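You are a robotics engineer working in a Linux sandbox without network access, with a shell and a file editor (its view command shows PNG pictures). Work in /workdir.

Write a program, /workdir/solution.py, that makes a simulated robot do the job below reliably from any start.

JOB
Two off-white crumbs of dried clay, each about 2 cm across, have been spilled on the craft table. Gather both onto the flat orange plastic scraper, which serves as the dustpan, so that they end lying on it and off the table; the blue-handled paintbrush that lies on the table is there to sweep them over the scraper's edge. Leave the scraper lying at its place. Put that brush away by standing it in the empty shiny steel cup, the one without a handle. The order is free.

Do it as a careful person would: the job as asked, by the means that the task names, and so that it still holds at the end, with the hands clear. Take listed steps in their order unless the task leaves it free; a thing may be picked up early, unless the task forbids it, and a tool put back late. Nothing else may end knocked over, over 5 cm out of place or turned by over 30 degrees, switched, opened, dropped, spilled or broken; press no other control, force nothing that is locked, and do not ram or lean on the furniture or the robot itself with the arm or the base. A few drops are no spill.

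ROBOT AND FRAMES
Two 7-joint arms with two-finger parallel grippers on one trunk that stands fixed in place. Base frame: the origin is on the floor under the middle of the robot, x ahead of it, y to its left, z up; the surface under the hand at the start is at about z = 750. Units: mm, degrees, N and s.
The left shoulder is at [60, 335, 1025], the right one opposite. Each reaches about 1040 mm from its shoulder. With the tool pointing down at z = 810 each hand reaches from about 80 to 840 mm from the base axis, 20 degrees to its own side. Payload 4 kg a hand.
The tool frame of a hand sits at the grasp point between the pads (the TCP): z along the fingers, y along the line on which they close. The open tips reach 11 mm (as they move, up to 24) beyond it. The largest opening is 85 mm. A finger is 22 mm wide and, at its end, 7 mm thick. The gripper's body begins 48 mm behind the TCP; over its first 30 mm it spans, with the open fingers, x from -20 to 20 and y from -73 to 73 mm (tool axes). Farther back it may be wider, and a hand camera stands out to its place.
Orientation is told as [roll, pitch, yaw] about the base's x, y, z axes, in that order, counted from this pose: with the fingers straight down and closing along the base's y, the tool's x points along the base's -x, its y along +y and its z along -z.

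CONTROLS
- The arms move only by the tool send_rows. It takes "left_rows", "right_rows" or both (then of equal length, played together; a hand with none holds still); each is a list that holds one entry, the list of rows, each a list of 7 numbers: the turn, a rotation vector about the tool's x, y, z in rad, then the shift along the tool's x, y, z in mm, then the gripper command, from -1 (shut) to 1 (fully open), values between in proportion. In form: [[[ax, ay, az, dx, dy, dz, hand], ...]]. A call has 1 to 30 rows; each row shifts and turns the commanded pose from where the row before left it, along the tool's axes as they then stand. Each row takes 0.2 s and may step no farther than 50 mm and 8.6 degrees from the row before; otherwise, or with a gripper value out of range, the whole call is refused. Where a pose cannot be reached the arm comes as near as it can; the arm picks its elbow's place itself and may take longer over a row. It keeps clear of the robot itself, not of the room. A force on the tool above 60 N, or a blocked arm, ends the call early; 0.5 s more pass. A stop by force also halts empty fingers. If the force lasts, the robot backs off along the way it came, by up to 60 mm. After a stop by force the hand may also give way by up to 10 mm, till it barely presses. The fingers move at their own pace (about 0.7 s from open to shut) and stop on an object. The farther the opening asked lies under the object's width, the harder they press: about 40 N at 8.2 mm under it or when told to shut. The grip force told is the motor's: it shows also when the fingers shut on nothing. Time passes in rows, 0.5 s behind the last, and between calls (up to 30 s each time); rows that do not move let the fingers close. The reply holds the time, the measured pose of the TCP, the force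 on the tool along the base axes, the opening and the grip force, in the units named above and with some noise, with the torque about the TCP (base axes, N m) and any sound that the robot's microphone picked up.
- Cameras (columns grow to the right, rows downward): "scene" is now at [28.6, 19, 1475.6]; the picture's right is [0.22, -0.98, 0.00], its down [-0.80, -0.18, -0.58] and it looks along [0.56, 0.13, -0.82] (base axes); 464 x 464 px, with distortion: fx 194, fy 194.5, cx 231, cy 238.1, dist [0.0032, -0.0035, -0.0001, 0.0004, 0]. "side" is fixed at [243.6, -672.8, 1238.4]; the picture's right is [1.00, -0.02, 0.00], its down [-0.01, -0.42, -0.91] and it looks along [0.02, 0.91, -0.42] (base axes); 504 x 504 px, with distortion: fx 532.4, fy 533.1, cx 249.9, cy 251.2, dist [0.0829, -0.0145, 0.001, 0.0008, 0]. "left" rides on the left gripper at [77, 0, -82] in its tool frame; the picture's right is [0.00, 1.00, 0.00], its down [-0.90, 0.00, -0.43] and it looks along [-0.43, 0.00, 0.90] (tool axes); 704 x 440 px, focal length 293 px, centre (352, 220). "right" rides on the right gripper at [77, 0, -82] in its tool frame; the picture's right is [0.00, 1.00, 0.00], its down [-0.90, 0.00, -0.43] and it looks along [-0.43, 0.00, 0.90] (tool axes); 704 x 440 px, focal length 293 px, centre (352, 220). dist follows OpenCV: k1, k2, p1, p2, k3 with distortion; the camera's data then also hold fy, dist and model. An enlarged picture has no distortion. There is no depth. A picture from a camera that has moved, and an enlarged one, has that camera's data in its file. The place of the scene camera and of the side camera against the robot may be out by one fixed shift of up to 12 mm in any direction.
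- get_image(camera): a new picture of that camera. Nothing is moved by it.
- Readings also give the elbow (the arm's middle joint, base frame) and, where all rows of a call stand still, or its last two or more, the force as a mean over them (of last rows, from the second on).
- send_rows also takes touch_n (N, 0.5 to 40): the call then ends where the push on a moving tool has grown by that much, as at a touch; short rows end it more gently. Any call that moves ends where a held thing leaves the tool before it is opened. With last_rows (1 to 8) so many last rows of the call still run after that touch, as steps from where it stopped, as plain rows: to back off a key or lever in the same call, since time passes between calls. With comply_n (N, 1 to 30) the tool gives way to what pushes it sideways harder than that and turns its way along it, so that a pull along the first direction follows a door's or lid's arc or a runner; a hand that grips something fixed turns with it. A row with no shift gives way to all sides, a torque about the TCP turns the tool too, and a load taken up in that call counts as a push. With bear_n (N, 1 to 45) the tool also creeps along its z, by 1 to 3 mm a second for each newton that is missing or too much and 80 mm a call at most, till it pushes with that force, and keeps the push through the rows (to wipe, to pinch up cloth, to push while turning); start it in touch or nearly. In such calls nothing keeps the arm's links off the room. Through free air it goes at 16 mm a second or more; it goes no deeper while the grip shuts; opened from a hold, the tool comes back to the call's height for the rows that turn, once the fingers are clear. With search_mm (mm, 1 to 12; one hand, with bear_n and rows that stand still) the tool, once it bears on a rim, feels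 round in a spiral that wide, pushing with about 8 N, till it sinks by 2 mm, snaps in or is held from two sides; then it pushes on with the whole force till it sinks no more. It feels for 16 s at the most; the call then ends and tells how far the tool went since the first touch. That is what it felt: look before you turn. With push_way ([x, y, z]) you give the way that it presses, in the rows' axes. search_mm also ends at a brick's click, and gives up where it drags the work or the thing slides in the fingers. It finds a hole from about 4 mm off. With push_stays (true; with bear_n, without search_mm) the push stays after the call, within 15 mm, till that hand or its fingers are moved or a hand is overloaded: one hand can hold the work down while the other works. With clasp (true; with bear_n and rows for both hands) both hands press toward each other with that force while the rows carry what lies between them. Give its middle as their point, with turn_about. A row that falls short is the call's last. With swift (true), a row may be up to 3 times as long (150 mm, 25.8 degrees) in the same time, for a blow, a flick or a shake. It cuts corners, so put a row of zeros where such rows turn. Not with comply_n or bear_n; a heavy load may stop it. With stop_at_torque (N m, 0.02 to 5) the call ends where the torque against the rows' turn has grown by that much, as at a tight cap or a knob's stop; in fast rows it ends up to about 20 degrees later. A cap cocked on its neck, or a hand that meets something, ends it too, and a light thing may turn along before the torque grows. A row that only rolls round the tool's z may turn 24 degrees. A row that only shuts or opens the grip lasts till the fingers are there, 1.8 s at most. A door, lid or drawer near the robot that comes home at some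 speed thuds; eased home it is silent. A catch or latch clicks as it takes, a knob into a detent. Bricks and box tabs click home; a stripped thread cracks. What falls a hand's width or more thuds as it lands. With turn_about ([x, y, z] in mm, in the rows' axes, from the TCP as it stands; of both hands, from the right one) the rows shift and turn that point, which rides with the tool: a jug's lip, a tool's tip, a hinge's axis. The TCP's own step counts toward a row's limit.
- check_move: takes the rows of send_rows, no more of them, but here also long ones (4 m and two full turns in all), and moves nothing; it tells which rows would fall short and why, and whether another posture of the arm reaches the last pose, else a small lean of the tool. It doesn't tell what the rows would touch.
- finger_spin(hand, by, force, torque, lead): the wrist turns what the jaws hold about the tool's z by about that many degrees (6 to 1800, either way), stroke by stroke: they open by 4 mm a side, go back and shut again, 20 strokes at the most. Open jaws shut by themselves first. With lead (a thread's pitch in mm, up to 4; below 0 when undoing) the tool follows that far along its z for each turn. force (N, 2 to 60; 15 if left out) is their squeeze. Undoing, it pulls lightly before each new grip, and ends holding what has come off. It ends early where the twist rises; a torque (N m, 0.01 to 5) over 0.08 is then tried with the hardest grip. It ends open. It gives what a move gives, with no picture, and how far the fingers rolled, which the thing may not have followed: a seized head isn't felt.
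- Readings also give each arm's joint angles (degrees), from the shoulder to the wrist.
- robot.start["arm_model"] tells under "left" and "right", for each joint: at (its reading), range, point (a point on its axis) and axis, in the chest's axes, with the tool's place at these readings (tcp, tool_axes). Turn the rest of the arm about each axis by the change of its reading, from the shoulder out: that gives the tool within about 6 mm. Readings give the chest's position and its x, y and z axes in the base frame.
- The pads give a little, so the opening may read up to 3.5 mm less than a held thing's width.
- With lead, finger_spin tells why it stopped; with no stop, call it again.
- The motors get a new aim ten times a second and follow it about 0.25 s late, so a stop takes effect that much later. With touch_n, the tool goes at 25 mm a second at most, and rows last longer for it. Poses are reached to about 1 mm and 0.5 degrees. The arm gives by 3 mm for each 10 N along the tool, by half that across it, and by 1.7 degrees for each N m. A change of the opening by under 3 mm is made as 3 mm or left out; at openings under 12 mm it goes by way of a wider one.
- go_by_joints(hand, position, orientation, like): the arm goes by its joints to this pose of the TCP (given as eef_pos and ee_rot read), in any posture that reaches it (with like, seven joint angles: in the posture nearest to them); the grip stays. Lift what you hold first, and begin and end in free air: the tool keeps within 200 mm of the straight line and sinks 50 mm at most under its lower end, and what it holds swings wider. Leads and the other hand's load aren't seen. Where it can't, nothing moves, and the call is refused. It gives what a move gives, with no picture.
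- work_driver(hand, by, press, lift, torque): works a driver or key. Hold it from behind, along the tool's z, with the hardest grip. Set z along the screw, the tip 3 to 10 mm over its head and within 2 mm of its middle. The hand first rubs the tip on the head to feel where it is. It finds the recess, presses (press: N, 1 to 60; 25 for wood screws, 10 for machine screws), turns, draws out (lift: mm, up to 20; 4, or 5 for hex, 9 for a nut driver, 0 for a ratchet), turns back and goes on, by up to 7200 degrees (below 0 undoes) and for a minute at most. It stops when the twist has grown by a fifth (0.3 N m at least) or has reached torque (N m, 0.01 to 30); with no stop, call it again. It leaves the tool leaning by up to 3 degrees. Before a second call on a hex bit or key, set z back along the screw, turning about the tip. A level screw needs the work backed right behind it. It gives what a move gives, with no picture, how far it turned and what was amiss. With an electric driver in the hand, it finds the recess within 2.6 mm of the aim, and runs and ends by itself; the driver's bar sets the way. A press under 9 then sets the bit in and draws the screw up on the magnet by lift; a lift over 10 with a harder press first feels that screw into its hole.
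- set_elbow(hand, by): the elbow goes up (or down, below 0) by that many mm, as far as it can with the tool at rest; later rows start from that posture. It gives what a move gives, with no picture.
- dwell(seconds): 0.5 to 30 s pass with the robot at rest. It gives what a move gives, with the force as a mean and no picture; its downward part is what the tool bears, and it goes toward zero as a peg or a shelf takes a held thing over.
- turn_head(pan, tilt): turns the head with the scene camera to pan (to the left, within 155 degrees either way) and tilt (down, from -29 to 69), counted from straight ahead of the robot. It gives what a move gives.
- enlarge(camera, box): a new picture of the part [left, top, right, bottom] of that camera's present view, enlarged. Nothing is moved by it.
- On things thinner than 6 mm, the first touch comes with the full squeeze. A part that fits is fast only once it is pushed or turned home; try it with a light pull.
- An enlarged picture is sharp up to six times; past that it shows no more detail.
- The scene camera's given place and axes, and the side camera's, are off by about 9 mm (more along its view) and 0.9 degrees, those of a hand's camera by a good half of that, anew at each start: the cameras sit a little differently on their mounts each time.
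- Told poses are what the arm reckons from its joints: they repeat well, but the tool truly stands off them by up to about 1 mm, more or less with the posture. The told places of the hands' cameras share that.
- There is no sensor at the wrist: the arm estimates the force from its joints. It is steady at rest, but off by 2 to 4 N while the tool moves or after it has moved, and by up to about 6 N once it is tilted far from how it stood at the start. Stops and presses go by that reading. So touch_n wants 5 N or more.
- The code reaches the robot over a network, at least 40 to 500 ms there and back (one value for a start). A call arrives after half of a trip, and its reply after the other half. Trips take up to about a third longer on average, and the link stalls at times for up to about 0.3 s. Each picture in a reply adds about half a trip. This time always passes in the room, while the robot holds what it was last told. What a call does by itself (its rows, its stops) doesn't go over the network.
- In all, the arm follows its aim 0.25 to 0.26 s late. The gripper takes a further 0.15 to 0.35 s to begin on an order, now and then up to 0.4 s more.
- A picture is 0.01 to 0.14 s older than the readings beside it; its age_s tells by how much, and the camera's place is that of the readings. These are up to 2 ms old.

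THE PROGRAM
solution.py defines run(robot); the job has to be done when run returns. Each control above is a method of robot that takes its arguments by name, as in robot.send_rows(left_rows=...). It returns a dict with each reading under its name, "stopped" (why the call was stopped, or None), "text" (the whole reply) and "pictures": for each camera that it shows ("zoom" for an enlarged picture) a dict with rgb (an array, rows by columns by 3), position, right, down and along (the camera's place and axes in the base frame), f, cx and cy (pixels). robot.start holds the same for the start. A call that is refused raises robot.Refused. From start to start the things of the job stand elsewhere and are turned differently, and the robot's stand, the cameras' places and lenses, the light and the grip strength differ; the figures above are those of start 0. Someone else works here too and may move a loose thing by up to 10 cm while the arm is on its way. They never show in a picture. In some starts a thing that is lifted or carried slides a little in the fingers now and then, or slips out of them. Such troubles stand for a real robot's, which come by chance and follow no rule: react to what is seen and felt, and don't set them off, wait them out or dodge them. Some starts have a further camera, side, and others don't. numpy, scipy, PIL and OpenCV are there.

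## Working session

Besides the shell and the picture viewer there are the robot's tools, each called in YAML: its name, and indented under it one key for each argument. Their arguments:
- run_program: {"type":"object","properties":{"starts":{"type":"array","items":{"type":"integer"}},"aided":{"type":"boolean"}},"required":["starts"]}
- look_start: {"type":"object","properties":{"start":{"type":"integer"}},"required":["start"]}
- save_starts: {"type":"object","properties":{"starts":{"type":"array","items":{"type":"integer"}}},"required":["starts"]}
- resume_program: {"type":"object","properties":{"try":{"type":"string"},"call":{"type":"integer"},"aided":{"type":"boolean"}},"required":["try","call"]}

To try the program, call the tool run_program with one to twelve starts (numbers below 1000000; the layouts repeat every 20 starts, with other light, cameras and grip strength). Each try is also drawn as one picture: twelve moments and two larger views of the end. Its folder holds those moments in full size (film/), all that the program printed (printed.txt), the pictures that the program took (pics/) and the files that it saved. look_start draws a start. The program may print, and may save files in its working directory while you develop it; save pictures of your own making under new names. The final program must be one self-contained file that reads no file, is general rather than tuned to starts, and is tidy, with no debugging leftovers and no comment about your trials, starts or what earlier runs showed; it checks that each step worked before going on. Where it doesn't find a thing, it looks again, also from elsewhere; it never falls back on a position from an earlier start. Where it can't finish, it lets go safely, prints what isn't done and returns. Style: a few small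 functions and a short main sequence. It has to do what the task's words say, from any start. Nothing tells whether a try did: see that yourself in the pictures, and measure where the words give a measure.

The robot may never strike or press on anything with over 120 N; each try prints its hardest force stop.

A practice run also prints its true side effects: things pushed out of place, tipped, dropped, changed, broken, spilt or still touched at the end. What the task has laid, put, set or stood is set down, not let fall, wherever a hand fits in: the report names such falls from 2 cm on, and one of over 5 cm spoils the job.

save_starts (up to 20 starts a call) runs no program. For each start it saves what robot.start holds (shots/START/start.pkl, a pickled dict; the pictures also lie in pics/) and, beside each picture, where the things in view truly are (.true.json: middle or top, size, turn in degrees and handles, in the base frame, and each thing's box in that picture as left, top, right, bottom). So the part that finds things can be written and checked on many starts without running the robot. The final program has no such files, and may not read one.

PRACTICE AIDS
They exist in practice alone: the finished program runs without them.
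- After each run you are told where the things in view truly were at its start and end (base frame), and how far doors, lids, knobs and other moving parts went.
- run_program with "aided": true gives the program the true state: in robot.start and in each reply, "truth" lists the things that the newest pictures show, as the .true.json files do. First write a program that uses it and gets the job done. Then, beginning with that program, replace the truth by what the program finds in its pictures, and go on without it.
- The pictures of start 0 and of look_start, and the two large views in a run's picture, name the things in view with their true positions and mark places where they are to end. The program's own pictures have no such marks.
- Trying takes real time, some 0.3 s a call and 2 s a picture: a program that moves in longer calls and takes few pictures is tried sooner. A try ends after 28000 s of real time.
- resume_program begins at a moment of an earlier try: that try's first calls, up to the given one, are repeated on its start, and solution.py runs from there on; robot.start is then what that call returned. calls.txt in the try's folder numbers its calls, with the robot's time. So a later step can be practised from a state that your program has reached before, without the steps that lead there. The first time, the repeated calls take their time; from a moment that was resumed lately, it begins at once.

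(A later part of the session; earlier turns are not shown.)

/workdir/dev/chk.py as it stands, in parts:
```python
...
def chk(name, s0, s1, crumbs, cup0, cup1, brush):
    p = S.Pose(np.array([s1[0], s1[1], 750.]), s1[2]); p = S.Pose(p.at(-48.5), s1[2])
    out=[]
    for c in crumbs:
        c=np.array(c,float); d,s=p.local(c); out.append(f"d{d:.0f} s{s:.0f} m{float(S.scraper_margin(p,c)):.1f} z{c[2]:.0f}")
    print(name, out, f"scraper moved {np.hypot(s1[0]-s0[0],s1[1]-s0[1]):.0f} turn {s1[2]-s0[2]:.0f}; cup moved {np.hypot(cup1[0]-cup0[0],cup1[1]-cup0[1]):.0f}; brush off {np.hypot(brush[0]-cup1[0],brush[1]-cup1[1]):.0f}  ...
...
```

View /workdir/runs/044_start466/film.png

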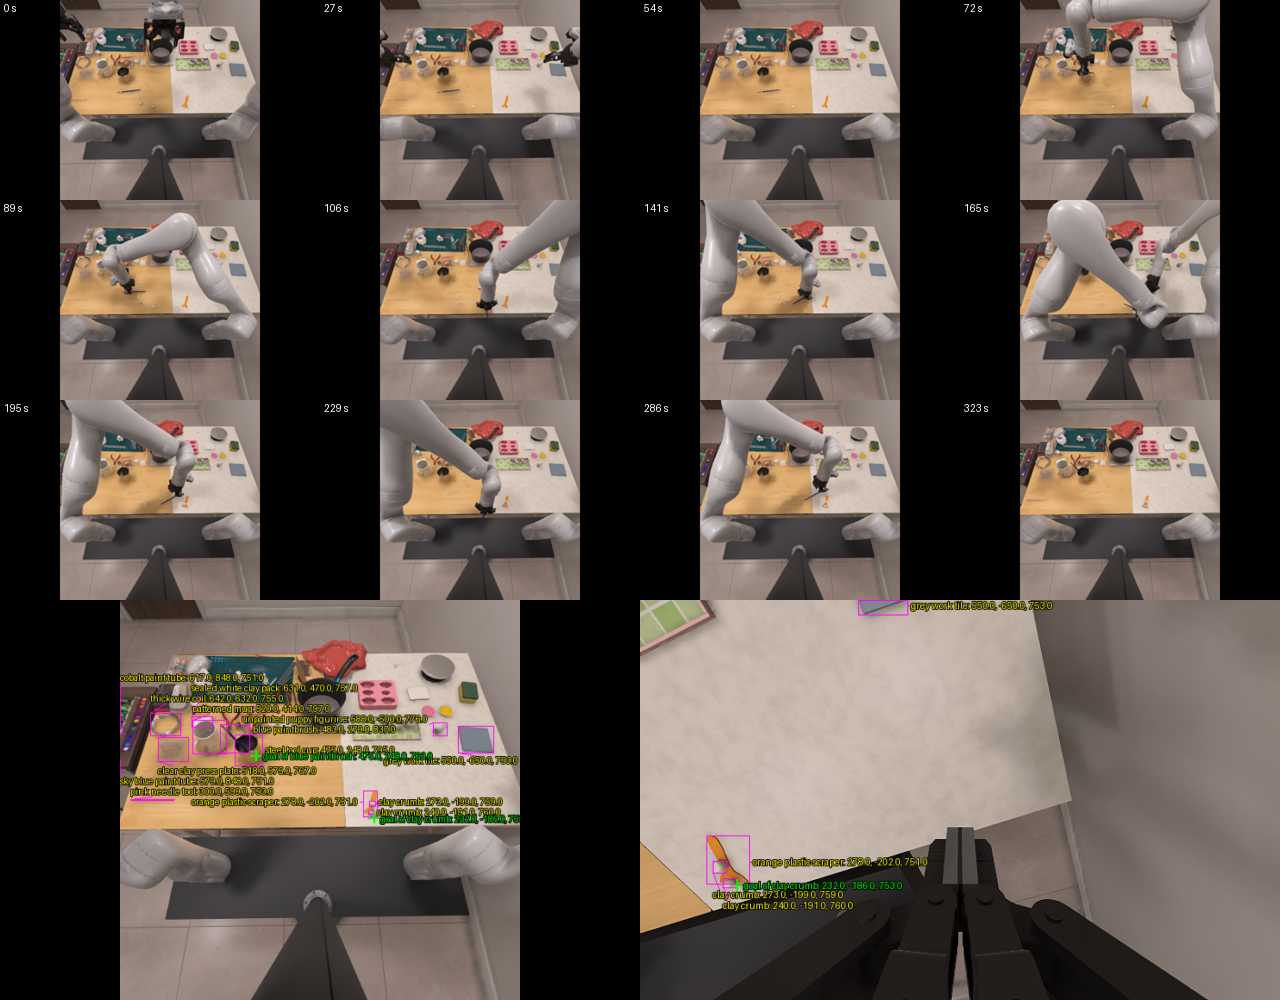

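run_program:
  starts: [472,473,474,475,476,477,478,479,482,487,496,497]

```text
start 472: the program ran to its end; ended at 341 s after 249 calls; force stops 0; side effects: none; picture: runs/045_start472/film.png
truly, at the start (base frame, mm): blue paintbrush middle [506.0, -321.0, 754.0], turned -97.0 degrees; clay crumb middle [528.0, 182.0, 757.0], turned -56.0 degrees; orange plastic scraper middle [324.0, -356.0, 751.0], turned -122.0 degrees; clay crumb middle [311.0, -26.0, 756.0], turned -2.0 degrees; steel tool cup middle [607.0, 214.0, 795.0], turned 94.0 degrees; clay berry pot middle [713.0, -278.0, 775.0], turned 170.0 degrees; clay pebble pot middle [719.0, -334.0, 775.0], turned 130.0 degrees; checked drying tray middle [710.0, -290.0, 754.0], turned 90.0 degrees; clay flower pot middle [725.0, -390.0, 775.0], turned 90.0 degrees; unpainted puppy figurine middle [688.0, -500.0, 776.0], turned 100.0 degrees
truly, at the end (base frame, mm): blue paintbrush middle [615.0, 234.0, 825.0], turned 70.0 degrees; clay crumb middle [344.0, -328.0, 759.0], turned -3.0 degrees; orange plastic scraper middle [324.0, -356.0, 751.0], turned -122.0 degrees; clay crumb middle [324.0, -353.0, 758.0], turned -51.0 degrees; steel tool cup middle [607.0, 215.0, 795.0], turned 95.0 degrees; pink needle tool middle [400.0, 599.0, 753.0], turned 90.0 degrees; clear clay press plate middle [618.0, 575.0, 767.0], turned 98.0 degrees; grey work tile middle [650.0, -650.0, 753.0], turned 85.0 degrees; patterned mug middle [620.0, 414.0, 797.0], turned 150.0 degrees
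truly, parts that move: long-nose pliers handle turns from 0 (shut) to 14 (open) degrees: -0 at the start, -0 to -0 on the way, -0 at the end; spray button slides from 0 (shut) to 4 (open) mm: -0 at the start, -0 to -0 on the way, -0 at the end

start 473: the program ran to its end; ended at 327 s after 186 calls; force stops 0; side effects: none; picture: runs/045_start473/film.png
truly, at the start (base frame, mm): blue paintbrush middle [520.0, 33.0, 754.0], turned 6.0 degrees; clay crumb middle [360.0, 139.0, 757.0], turned -133.0 degrees; orange plastic scraper middle [356.0, -123.0, 751.0], turned 114.0 degrees; clay crumb middle [441.0, -156.0, 756.0], turned 87.0 degrees; steel tool cup middle [546.0, 253.0, 795.0], turned -54.0 degrees; patterned mug middle [620.0, 414.0, 797.0], turned 150.0 degrees; peach clay ball middle [712.0, 261.0, 765.0]; yellow clay punch middle [722.0, 328.0, 763.0], turned 90.0 degrees; red clay punch middle [727.0, 317.0, 763.0], turned 90.0 degrees; small clear box middle [725.0, 322.0, 759.0], turned 125.0 degrees; small wire coil middle [714.0, 258.0, 755.0], turned 90.0 degrees; pink needle tool middle [400.0, 599.0, 753.0], turned 90.0 degrees; clear clay press plate middle [618.0, 575.0, 767.0], turned 98.0 degrees; sealed white clay pack middle [731.0, 470.0, 757.0]; long-nose pliers handle middle [774.0, 344.0, 755.0], turned to -0.0 degrees (shut 0.0, open 14.0); long-nose pliers middle [758.0, 380.0, 755.0], turned 2.0 degrees
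truly, at the end (base frame, mm): blue paintbrush middle [537.0, 284.0, 837.0], turned 105.0 degrees; clay crumb middle [369.0, -154.0, 759.0], turned 169.0 degrees; orange plastic scraper middle [357.0, -123.0, 751.0], turned 114.0 degrees; clay crumb middle [359.0, -129.0, 759.0], turned -20.0 degrees; steel tool cup middle [546.0, 253.0, 795.0], turned -54.0 degrees; pink needle tool middle [400.0, 599.0, 753.0], turned 90.0 degrees; clear clay press plate middle [618.0, 575.0, 767.0], turned 98.0 degrees; grey work tile middle [650.0, -650.0, 753.0], turned 85.0 degrees; patterned mug middle [620.0, 414.0, 797.0], turned 150.0 degrees
truly, parts that move: long-nose pliers handle turns from 0 (shut) to 14 (open) degrees: -0 at the start, -0 to -0 on the way, -0 at the end

start 474: the program ran to its end; ended at 248 s after 182 calls; force stops 0; side effects: none; picture: runs/045_start474/film.png
truly, at the start (base frame, mm): blue paintbrush middle [345.0, 95.0, 754.0], turned 122.0 degrees; clay crumb middle [333.0, -60.0, 757.0], turned 142.0 degrees; orange plastic scraper middle [529.0, -232.0, 751.0], turned 88.0 degrees; clay crumb middle [531.0, -344.0, 756.0], turned -6.0 degrees; steel tool cup middle [582.0, 200.0, 795.0], turned 104.0 degrees; patterned mug middle [620.0, 363.0, 797.0], turned 150.0 degrees; peach clay ball middle [712.0, 210.0, 765.0]; small wire coil middle [714.0, 208.0, 755.0], turned 90.0 degrees; yellow clay punch middle [723.0, 278.0, 763.0], turned 90.0 degrees; red clay punch middle [728.0, 266.0, 763.0], turned 90.0 degrees; small clear box middle [725.0, 272.0, 759.0], turned 125.0 degrees
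truly, at the end (base frame, mm): blue paintbrush middle [614.0, 192.0, 837.0], turned -15.0 degrees; clay crumb middle [531.0, -268.0, 759.0], turned -73.0 degrees; orange plastic scraper middle [530.0, -231.0, 751.0], turned 88.0 degrees; clay crumb middle [527.0, -237.0, 758.0], turned -38.0 degrees; steel tool cup middle [583.0, 200.0, 795.0], turned 104.0 degrees; pink needle tool middle [400.0, 549.0, 753.0], turned 90.0 degrees; clear clay press plate middle [618.0, 525.0, 767.0], turned 98.0 degrees; grey work tile middle [650.0, -700.0, 753.0], turned 85.0 degrees; unpainted puppy figurine middle [688.0, -550.0, 776.0], turned 100.0 degrees; white paint tube middle [640.0, 798.0, 751.0], turned 85.0 degrees
truly, parts that move: long-nose pliers handle turns from 0 (shut) to 14 (open) degrees: -0 at the start, -0 to -0 on the way, -0 at the end

start 475: the program ran to its end; ended at 379 s after 240 calls; force stops 0; side effects: none; picture: runs/045_start475/film.png
truly, at the start (base frame, mm): blue paintbrush middle [567.0, 30.0, 754.0], turned 114.0 degrees; clay crumb middle [359.0, -43.0, 757.0], turned -152.0 degrees; orange plastic scraper middle [507.0, -402.0, 751.0], turned -70.0 degrees; clay crumb middle [328.0, -296.0, 756.0], turned 84.0 degrees; steel tool cup middle [570.0, 180.0, 795.0], turned 90.0 degrees; clay berry pot middle [663.0, -278.0, 775.0], turned 170.0 degrees; clay pebble pot middle [669.0, -334.0, 775.0], turned 130.0 degrees; checked drying tray middle [660.0, -290.0, 754.0], turned 90.0 degrees; clay flower pot middle [675.0, -390.0, 775.0], turned 90.0 degrees; unpainted puppy figurine middle [638.0, -500.0, 776.0], turned 100.0 degrees
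truly, at the end (base frame, mm): blue paintbrush middle [586.0, 207.0, 837.0], turned 59.0 degrees; clay crumb middle [487.0, -376.0, 759.0], turned 152.0 degrees; orange plastic scraper middle [509.0, -405.0, 751.0], turned -71.0 degrees; clay crumb middle [505.0, -392.0, 758.0], turned -23.0 degrees; steel tool cup middle [570.0, 180.0, 795.0], turned 90.0 degrees; pink needle tool middle [350.0, 599.0, 753.0], turned 90.0 degrees; clear clay press plate middle [568.0, 575.0, 767.0], turned 98.0 degrees; grey work tile middle [600.0, -650.0, 753.0], turned 85.0 degrees; patterned mug middle [570.0, 414.0, 797.0], turned 150.0 degrees; unpainted puppy figurine middle [638.0, -500.0, 776.0], turned 100.0 degrees; white paint tube middle [590.0, 848.0, 751.0], turned 85.0 degrees; thick wire coil middle [692.0, 632.0, 755.0], turned 90.0 degrees
truly, parts that move: long-nose pliers handle turns from 0 (shut) to 14 (open) degrees: -0 at the start, -0 to -0 on the way, -0 at the end; spray button slides from 0 (shut) to 4 (open) mm: -0 at the start, -0 to -0 on the way, -0 at the end

start 476: the program ran to its end; ended at 508 s after 333 calls; force stops 0; side effects: none; picture: runs/045_start476/film.png
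truly, at the start (base frame, mm): blue paintbrush middle [390.0, 1.0, 754.0], turned 105.0 degrees; clay crumb middle [553.0, -271.0, 757.0], turned -112.0 degrees; orange plastic scraper middle [559.0, -65.0, 751.0], turned 171.0 degrees; clay crumb middle [250.0, -142.0, 756.0], turned -167.0 degrees; steel tool cup middle [485.0, 56.0, 795.0], turned 56.0 degrees; peach clay ball middle [662.0, 210.0, 765.0]; patterned mug middle [570.0, 363.0, 797.0], turned 150.0 degrees; crumpled tissue middle [682.0, 76.0, 760.0]; small wire coil middle [664.0, 208.0, 755.0], turned 90.0 degrees
truly, at the end (base frame, mm): blue paintbrush middle [475.0, 74.0, 825.0], turned 120.0 degrees; clay crumb middle [568.0, -65.0, 759.0], turned -115.0 degrees; orange plastic scraper middle [561.0, -66.0, 751.0], turned 171.0 degrees; clay crumb middle [594.0, -68.0, 758.0], turned 13.0 degrees; steel tool cup middle [485.0, 56.0, 795.0], turned 56.0 degrees; pink needle tool middle [350.0, 549.0, 753.0], turned 90.0 degrees; clear clay press plate middle [568.0, 525.0, 767.0], turned 98.0 degrees; grey work tile middle [600.0, -700.0, 753.0], turned 85.0 degrees; unpainted puppy figurine middle [638.0, -550.0, 776.0], turned 100.0 degrees; white paint tube middle [590.0, 798.0, 751.0], turned 85.0 degrees; sky blue paint tube middle [629.0, 798.0, 751.0], turned 85.0 degrees; patterned mug middle [570.0, 363.0, 797.0], turned 150.0 degrees; thick wire coil middle [692.0, 582.0, 755.0], turned 90.0 degrees
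truly, parts that move: long-nose pliers handle turns from 0 (shut) to 14 (open) degrees: -0 at the start, -0 to -0 on the way, -0 at the end

start 477: the program ran to its end; ended at 327 s after 211 calls; force stops 0; side effects: none; picture: runs/045_start477/film.png
truly, at the start (base frame, mm): blue paintbrush middle [312.0, -79.0, 754.0], turned -99.0 degrees; clay crumb middle [411.0, -24.0, 757.0], turned -151.0 degrees; orange plastic scraper middle [501.0, -48.0, 751.0], turned -7.0 degrees; clay crumb middle [271.0, -209.0, 756.0], turned 19.0 degrees; steel tool cup middle [460.0, 317.0, 795.0], turned -25.0 degrees; clay berry pot middle [613.0, -228.0, 775.0], turned 170.0 degrees; clay pebble pot middle [619.0, -284.0, 775.0], turned 130.0 degrees; checked drying tray middle [610.0, -240.0, 754.0], turned 90.0 degrees; clay flower pot middle [625.0, -340.0, 775.0], turned 90.0 degrees
truly, at the end (base frame, mm): blue paintbrush middle [455.0, 337.0, 825.0], turned 105.0 degrees; clay crumb middle [489.0, -49.0, 759.0], turned -125.0 degrees; orange plastic scraper middle [499.0, -52.0, 751.0], turned -7.0 degrees; clay crumb middle [466.0, -50.0, 758.0], turned -115.0 degrees; steel tool cup middle [460.0, 317.0, 795.0], turned -25.0 degrees; pink needle tool middle [300.0, 649.0, 753.0], turned 90.0 degrees; clear clay press plate middle [518.0, 625.0, 767.0], turned 98.0 degrees; grey work tile middle [550.0, -600.0, 753.0], turned 85.0 degrees; patterned mug middle [520.0, 464.0, 797.0], turned 150.0 degrees; unpainted puppy figurine middle [588.0, -450.0, 776.0], turned 100.0 degrees; thick wire coil middle [642.0, 682.0, 755.0], turned 90.0 degrees; sealed white clay pack middle [631.0, 520.0, 757.0]; white paint tube middle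 [540.0, 898.0, 751.0], turned 85.0 degrees; sky blue paint tube middle [579.0, 898.0, 751.0], turned 85.0 degrees
truly, parts that move: long-nose pliers handle turns from 0 (shut) to 14 (open) degrees: -0 at the start, -0 to -0 on the way, -0 at the end

start 478: the program ran to its end; ended at 370 s after 223 calls; force stops 0; side effects: none; picture: runs/045_start478/film.png
truly, at the start (base frame, mm): blue paintbrush middle [357.0, 92.0, 754.0], turned -163.0 degrees; clay crumb middle [620.0, -108.0, 757.0], turned 5.0 degrees; orange plastic scraper middle [387.0, -203.0, 751.0], turned 162.0 degrees; clay crumb middle [540.0, -106.0, 756.0], turned -59.0 degrees; steel tool cup middle [578.0, 94.0, 795.0], turned -171.0 degrees; patterned mug middle [620.0, 413.0, 797.0], turned 150.0 degrees; peach clay ball middle [712.0, 260.0, 765.0]
truly, at the end (base frame, mm): blue paintbrush middle [595.0, 82.0, 825.0], turned -30.0 degrees; clay crumb middle [416.0, -206.0, 759.0], turned 101.0 degrees; orange plastic scraper middle [387.0, -205.0, 751.0], turned 162.0 degrees; clay crumb middle [394.0, -206.0, 758.0], turned -145.0 degrees; steel tool cup middle [578.0, 94.0, 795.0], turned -171.0 degrees; pink needle tool middle [400.0, 599.0, 753.0], turned 90.0 degrees; clear clay press plate middle [618.0, 575.0, 767.0], turned 98.0 degrees; grey work tile middle [650.0, -650.0, 753.0], turned 85.0 degrees; patterned mug middle [620.0, 413.0, 797.0], turned 150.0 degrees

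start 479: the program ran to its end; ended at 388 s after 226 calls; force stops 0; side effects: none; picture: runs/045_start479/film.png
truly, at the start (base frame, mm): blue paintbrush middle [359.0, 142.0, 754.0], turned 91.0 degrees; clay crumb middle [488.0, 199.0, 757.0], turned -147.0 degrees; orange plastic scraper middle [309.0, -187.0, 751.0], turned 123.0 degrees; clay crumb middle [261.0, 92.0, 756.0], turned 123.0 degrees; steel tool cup middle [549.0, 73.0, 795.0], turned 171.0 degrees; patterned mug middle [570.0, 414.0, 797.0], turned 150.0 degrees; peach clay ball middle [662.0, 261.0, 765.0]; yellow clay punch middle [672.0, 328.0, 763.0], turned 90.0 degrees; red clay punch middle [677.0, 317.0, 763.0], turned 90.0 degrees; small wire coil middle [664.0, 258.0, 755.0], turned 90.0 degrees; small clear box middle [675.0, 322.0, 759.0], turned 125.0 degrees; white clay disc middle [698.0, 183.0, 754.0]; crumpled tissue middle [682.0, 126.0, 760.0]; long-nose pliers handle middle [724.0, 344.0, 755.0], turned to -0.0 degrees (shut 0.0, open 14.0); black saucepan middle [805.0, -71.0, 817.0], turned -36.0 degrees; long-nose pliers middle [708.0, 380.0, 755.0], turned 2.0 degrees
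truly, at the end (base frame, mm): blue paintbrush middle [566.0, 61.0, 825.0], turned -32.0 degrees; clay crumb middle [330.0, -215.0, 759.0], turned -145.0 degrees; orange plastic scraper middle [309.0, -186.0, 751.0], turned 122.0 degrees; clay crumb middle [314.0, -194.0, 758.0], turned -36.0 degrees; steel tool cup middle [549.0, 73.0, 795.0], turned 171.0 degrees; pink needle tool middle [350.0, 599.0, 753.0], turned 90.0 degrees; clear clay press plate middle [568.0, 575.0, 767.0], turned 98.0 degrees; grey work tile middle [600.0, -650.0, 753.0], turned 85.0 degrees; patterned mug middle [570.0, 414.0, 797.0], turned 150.0 degrees; unpainted puppy figurine middle [638.0, -500.0, 776.0], turned 100.0 degrees; white paint tube middle [590.0, 848.0, 751.0], turned 85.0 degrees; thick wire coil middle [692.0, 632.0, 755.0], turned 90.0 degrees
truly, parts that move: long-nose pliers handle turns from 0 (shut) to 14 (open) degrees: -0 at the start, -0 to -0 on the way, -0 at the end; spray button slides from 0 (shut) to 4 (open) mm: -0 at the start, -0 to -0 on the way, -0 at the end

start 482: the program ran to its end; ended at 364 s after 249 calls; force stops 0; side effects: none; picture: runs/045_start482/film.png
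truly, at the start (base frame, mm): blue paintbrush middle [576.0, 43.0, 754.0], turned 101.0 degrees; clay crumb middle [309.0, 91.0, 757.0], turned 108.0 degrees; orange plastic scraper middle [380.0, -281.0, 751.0], turned -41.0 degrees; clay crumb middle [351.0, 143.0, 756.0], turned -150.0 degrees; steel tool cup middle [505.0, 199.0, 795.0], turned -3.0 degrees; clay berry pot middle [663.0, -228.0, 775.0], turned 170.0 degrees; checked drying tray middle [660.0, -240.0, 754.0], turned 90.0 degrees; clay pebble pot middle [669.0, -284.0, 775.0], turned 130.0 degrees; clay flower pot middle [675.0, -340.0, 775.0], turned 90.0 degrees; patterned mug middle [570.0, 464.0, 797.0], turned 150.0 degrees
truly, at the end (base frame, mm): blue paintbrush middle [510.0, 219.0, 825.0], turned 74.0 degrees; clay crumb middle [374.0, -276.0, 759.0], turned 35.0 degrees; orange plastic scraper middle [382.0, -281.0, 751.0], turned -41.0 degrees; clay crumb middle [355.0, -264.0, 758.0], turned -149.0 degrees; steel tool cup middle [505.0, 199.0, 795.0], turned -3.0 degrees; pink needle tool middle [350.0, 649.0, 753.0], turned 90.0 degrees; clear clay press plate middle [568.0, 625.0, 767.0], turned 98.0 degrees; grey work tile middle [600.0, -600.0, 753.0], turned 85.0 degrees; patterned mug middle [570.0, 464.0, 797.0], turned 150.0 degrees; unpainted puppy figurine middle [638.0, -450.0, 776.0], turned 100.0 degrees; thick wire coil middle [692.0, 682.0, 755.0], turned 90.0 degrees
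truly, parts that move: long-nose pliers handle turns from 0 (shut) to 14 (open) degrees: -0 at the start, -0 to -0 on the way, -0 at the end; spray button slides from 0 (shut) to 4 (open) mm: -0 at the start, -0 to -0 on the way, -0 at the end

start 487: the program ran to its end; ended at 282 s after 189 calls; force stops 0; side effects: none; picture: runs/045_start487/film.png
truly, at the start (base frame, mm): blue paintbrush middle [599.0, -56.0, 754.0], turned 59.0 degrees; clay crumb middle [385.0, -56.0, 757.0], turned -112.0 degrees; orange plastic scraper middle [591.0, -246.0, 751.0], turned -78.0 degrees; clay crumb middle [346.0, 53.0, 756.0], turned -60.0 degrees; steel tool cup middle [555.0, 167.0, 795.0], turned 133.0 degrees; peach clay ball middle [712.0, 260.0, 765.0]; patterned mug middle [620.0, 413.0, 797.0], turned 150.0 degrees; clay berry pot middle [713.0, -278.0, 775.0], turned 170.0 degrees; crumpled tissue middle [732.0, 126.0, 760.0]; small wire coil middle [714.0, 258.0, 755.0], turned 90.0 degrees; checked drying tray middle [710.0, -290.0, 754.0], turned 90.0 degrees; white clay disc middle [748.0, 183.0, 754.0]
truly, at the end (base frame, mm): blue paintbrush middle [552.0, 147.0, 825.0], turned -99.0 degrees; clay crumb middle [593.0, -240.0, 759.0], turned 145.0 degrees; orange plastic scraper middle [593.0, -248.0, 751.0], turned -78.0 degrees; clay crumb middle [582.0, -214.0, 758.0], turned 155.0 degrees; steel tool cup middle [555.0, 167.0, 795.0], turned 133.0 degrees; pink needle tool middle [400.0, 599.0, 753.0], turned 90.0 degrees; clear clay press plate middle [618.0, 575.0, 767.0], turned 98.0 degrees; grey work tile middle [650.0, -650.0, 753.0], turned 85.0 degrees; patterned mug middle [620.0, 413.0, 797.0], turned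 150.0 degrees; unpainted puppy figurine middle [688.0, -500.0, 776.0], turned 100.0 degrees
truly, parts that move: long-nose pliers handle turns from 0 (shut) to 14 (open) degrees: -0 at the start, -0 to -0 on the way, -0 at the end; spray button slides from 0 (shut) to 4 (open) mm: -0 at the start, -0 to -0 on the way, -0 at the end

start 496: the program ran to its end; ended at 431 s after 289 calls; force stops 0; side effects: none; picture: runs/045_start496/film.png
truly, at the start (base frame, mm): blue paintbrush middle [390.0, 1.0, 754.0], turned 105.0 degrees; clay crumb middle [553.0, -270.0, 757.0], turned -112.0 degrees; orange plastic scraper middle [559.0, -65.0, 751.0], turned 171.0 degrees; clay crumb middle [250.0, -142.0, 756.0], turned -167.0 degrees; steel tool cup middle [485.0, 56.0, 795.0], turned 56.0 degrees; clay berry pot middle [663.0, -328.0, 775.0], turned 170.0 degrees; clay pebble pot middle [669.0, -384.0, 775.0], turned 130.0 degrees; crumpled tissue middle [682.0, 76.0, 760.0]; checked drying tray middle [660.0, -340.0, 754.0], turned 90.0 degrees; peach clay ball middle [662.0, 211.0, 765.0]; clay flower pot middle [675.0, -440.0, 775.0], turned 90.0 degrees; small wire coil middle [664.0, 208.0, 755.0], turned 90.0 degrees; white clay disc middle [698.0, 133.0, 754.0]; patterned mug middle [570.0, 364.0, 797.0], turned 150.0 degrees; red clay punch middle [677.0, 267.0, 763.0], turned 90.0 degrees; unpainted puppy figurine middle [638.0, -550.0, 776.0], turned 100.0 degrees
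truly, at the end (base frame, mm): blue paintbrush middle [467.0, 84.0, 837.0], turned 121.0 degrees; clay crumb middle [563.0, -67.0, 759.0], turned -101.0 degrees; orange plastic scraper middle [555.0, -66.0, 751.0], turned 171.0 degrees; clay crumb middle [592.0, -70.0, 758.0], turned -4.0 degrees; steel tool cup middle [484.0, 57.0, 795.0], turned 56.0 degrees; pink needle tool middle [350.0, 549.0, 753.0], turned 90.0 degrees; clear clay press plate middle [568.0, 525.0, 767.0], turned 98.0 degrees; grey work tile middle [600.0, -700.0, 753.0], turned 85.0 degrees; unpainted puppy figurine middle [638.0, -550.0, 776.0], turned 100.0 degrees; white paint tube middle [590.0, 798.0, 751.0], turned 85.0 degrees; sky blue paint tube middle [629.0, 798.0, 751.0], turned 85.0 degrees; patterned mug middle [570.0, 364.0, 797.0], turned 150.0 degrees; thick wire coil middle [692.0, 582.0, 755.0], turned 90.0 degrees

start 497: the program ran to its end; ended at 308 s after 195 calls; force stops 0; side effects: none; picture: runs/045_start497/film.png
truly, at the start (base frame, mm): blue paintbrush middle [312.0, -79.0, 754.0], turned -99.0 degrees; clay crumb middle [411.0, -24.0, 757.0], turned -151.0 degrees; orange plastic scraper middle [501.0, -48.0, 751.0], turned -7.0 degrees; clay crumb middle [271.0, -209.0, 756.0], turned 19.0 degrees; steel tool cup middle [460.0, 317.0, 795.0], turned -25.0 degrees; crumpled tissue middle [632.0, 176.0, 760.0]; peach clay ball middle [612.0, 311.0, 765.0]; small wire coil middle [614.0, 308.0, 755.0], turned 90.0 degrees; clay berry pot middle [613.0, -228.0, 775.0], turned 170.0 degrees; white clay disc middle [648.0, 233.0, 754.0]; patterned mug middle [520.0, 464.0, 797.0], turned 150.0 degrees; clay pebble pot middle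 [619.0, -284.0, 775.0], turned 130.0 degrees; checked drying tray middle [610.0, -240.0, 754.0], turned 90.0 degrees; red clay punch middle [627.0, 366.0, 763.0], turned 90.0 degrees; yellow clay punch middle [622.0, 378.0, 763.0], turned 90.0 degrees; small clear box middle [625.0, 372.0, 759.0], turned 125.0 degrees
truly, at the end (base frame, mm): blue paintbrush middle [452.0, 348.0, 837.0], turned 105.0 degrees; clay crumb middle [493.0, -53.0, 759.0], turned -112.0 degrees; orange plastic scraper middle [500.0, -50.0, 751.0], turned -7.0 degrees; clay crumb middle [468.0, -48.0, 758.0], turned -154.0 degrees; steel tool cup middle [460.0, 317.0, 795.0], turned -25.0 degrees; pink needle tool middle [300.0, 649.0, 753.0], turned 90.0 degrees; clear clay press plate middle [518.0, 625.0, 767.0], turned 98.0 degrees; grey work tile middle [550.0, -600.0, 753.0], turned 85.0 degrees; patterned mug middle [520.0, 464.0, 797.0], turned 150.0 degrees; unpainted puppy figurine middle [588.0, -450.0, 776.0], turned 100.0 degrees; thick wire coil middle [642.0, 682.0, 755.0], turned 90.0 degrees; sealed white clay pack middle [631.0, 520.0, 757.0]; white paint tube middle [540.0, 898.0, 751.0], turned 85.0 degrees; sky blue paint tube middle [579.0, 898.0, 751.0], turned 85.0 degrees
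truly, parts that move: long-nose pliers handle turns from 0 (shut) to 14 (open) degrees: -0 at the start, -0 to -0 on the way, -0 at the end
```

```bash
cd /workdir && cp solution.py dev/final_044.py
```

```text
(no output)
```

```bash
cd /workdir
python - <<'EOF'
import sys; sys.path.insert(0,'dev'); sys.path.insert(0,'.')
from chk import chk
chk(472,(324,-356,-122),(324,-356,-122),[(344,-328,759),(324,-353,758)],(607,214),(607,215),(615,234,825))
chk(473,(356,-123,114),(357,-123,114),[(369,-154,759),(359,-129,759)],(546,253),(546,253),(537,284,837))
chk(474,(529,-232,88),(530,-231,88),[(531,-268,759),(527,-237,758)],(582,200),(583,200),(614,192,837))
chk(475,(507,-402,-70),(509,-405,-71),[(487,-376,759),(505,-392,758)],(570,180),(570,180),(586,207,837))
chk(476,(559,-65,171),(561,-66,171),[(568,-65,759),(594,-68,758)],(485,56),(485,56),(475,74,825))
chk(477,(501,-48,-7),(499,-52,-7),[(489,-49,759),(466,-50,758)],(460,317),(460,317),(455,337,825))
chk(478,(387,-203,162),(387,-205,162),[(416,-206,759),(394,-206,758)],(578,94),(578,94),(595,82,825))
chk(479,(309,-187,123),(309,-186,122),[(330,-215,759),(314,-194,758)],(549,73),(549,73),(566,61,825))
chk(482,(380,-281,-41),(382,-281,-41),[(374,-276,759),(355,-264,758)],(505,199),(505,199),(510,219,825))
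chk(487,(591,-246,-78),(593,-248,-78),[(593,-240,759),(582,-214,758)],(555,167),(555,167),(552,147,825))
chk(496,(559,-65,171),(555,-66,171),[(563,-67,759),(592,-70,758)],(485,56),(484,57),(467,84,837))
chk(497,(501,-48,-7),(500,-50,-7),[(493,-53,759),(468,-48,758)],(460,317),(460,317),(452,348,837))
EOF
for d in runs/045_*; do echo -n "$d: "; cat $d/printed.txt | wc -c; done; head -30 runs/045_start476/calls.txt; ls runs/045_start476/film runs/045_start476/pics | head -40
```

```text
472 ['d14 s2 m13.5 z759', 'd46 s-2 m6.0 z758'] scraper moved 0 turn 0; cup moved 1; brush off 21 z825
473 ['d15 s2 m13.1 z759', 'd42 s1 m6.7 z759'] scraper moved 1 turn 0; cup moved 0; brush off 32 z837
474 ['d12 s-2 m11.6 z759', 'd42 s3 m4.5 z758'] scraper moved 1 turn 0; cup moved 1; brush off 32 z837
475 ['d14 s-11 m6.1 z759', 'd35 s0 m7.4 z758'] scraper moved 4 turn -1; cup moved 0; brush off 31 z837
476 ['d42 s-2 m5.2 z759', 'd16 s-3 m11.7 z758'] scraper moved 2 turn 0; cup moved 0; brush off 21 z825
477 ['d38 s2 m5.7 z759', 'd16 s-2 m12.7 z758'] scraper moved 4 turn 0; cup moved 0; brush off 21 z825
478 ['d21 s-8 m4.5 z759', 'd42 s-1 m6.1 z758'] scraper moved 2 turn 0; cup moved 0; brush off 21 z825
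479 ['d13 s-2 m12.8 z759', 'd39 s-0 m7.4 z758'] scraper moved 1 turn -1; cup moved 0; brush off 21 z825
482 ['d39 s-1 m5.9 z759', 'd17 s-5 m9.4 z758'] scraper moved 2 turn 0; cup moved 0; brush off 21 z825
487 ['d41 s2 m5.5 z759', 'd13 s-4 m12.9 z758'] scraper moved 3 turn 0; cup moved 0; brush off 20 z825
496 ['d40 s-0 m6.9 z759', 'd11 s-2 m11.3 z758'] scraper moved 4 turn 0; cup moved 1; brush off 32 z837
497 ['d42 s-4 m3.5 z759', 'd16 s-2 m12.1 z758'] scraper moved 2 turn 0; cup moved 0; brush off 32 z837
runs/045_start472: 0
runs/045_start473: 0
runs/045_start474: 0
runs/045_start475: 0
runs/045_start476: 0
runs/045_start477: 0
runs/045_start478: 0
runs/045_start479: 0
runs/045_start482: 0
runs/045_start487: 0
runs/045_start496: 0
runs/045_start497: 0
1 6.5 s go_by_joints
2 17.8 s go_by_joints
3 18.1 s get_image
4 21.2 s go_by_joints
5 21.6 s get_image
6 25.4 s go_by_joints
7 25.7 s get_image
8 31.1 s go_by_joints
9 31.5 s get_image
10 34.6 s go_by_joints
11 35.0 s get_image
12 38.8 s go_by_joints
13 39.1 s get_image
14 48.6 s go_by_joints
15 48.9 s check_move
16 51.6 s send_rows
17 52.0 s get_image
18 52.5 s check_move
19 54.0 s send_rows
20 54.4 s get_image
21 56.5 s send_rows
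22 57.5 s send_rows
23 62.9 s go_by_joints
24 63.1 s check_move
25 67.9 s send_rows
26 69.1 s send_rows
27 71.7 s send_rows
28 75.7 s send_rows
29 77.2 s send_rows
30 77.5 s check_move
runs/045_start476/film:
00_0s.png
01_31s.png
02_63s.png
03_91s.png
04_115s.png
05_147s.png
06_174s.png
07_215s.png
08_275s.png
09_346s.png
10_432s.png
11_508s.png

runs/045_start476/pics:
000_left.json
000_left.png
000_right.json
000_right.png
000_scene.json
000_scene.png
000_side.json
000_side.png
005_left.json
005_left.png
007_left.json
007_left.png
010_left.json
010_left.png
013_right.json
013_right.png
015_right.json
015_right.png
018_right.json
018_right.png
023_right.json
023_right.png
027_right.json
027_right.png
042_left.json
```

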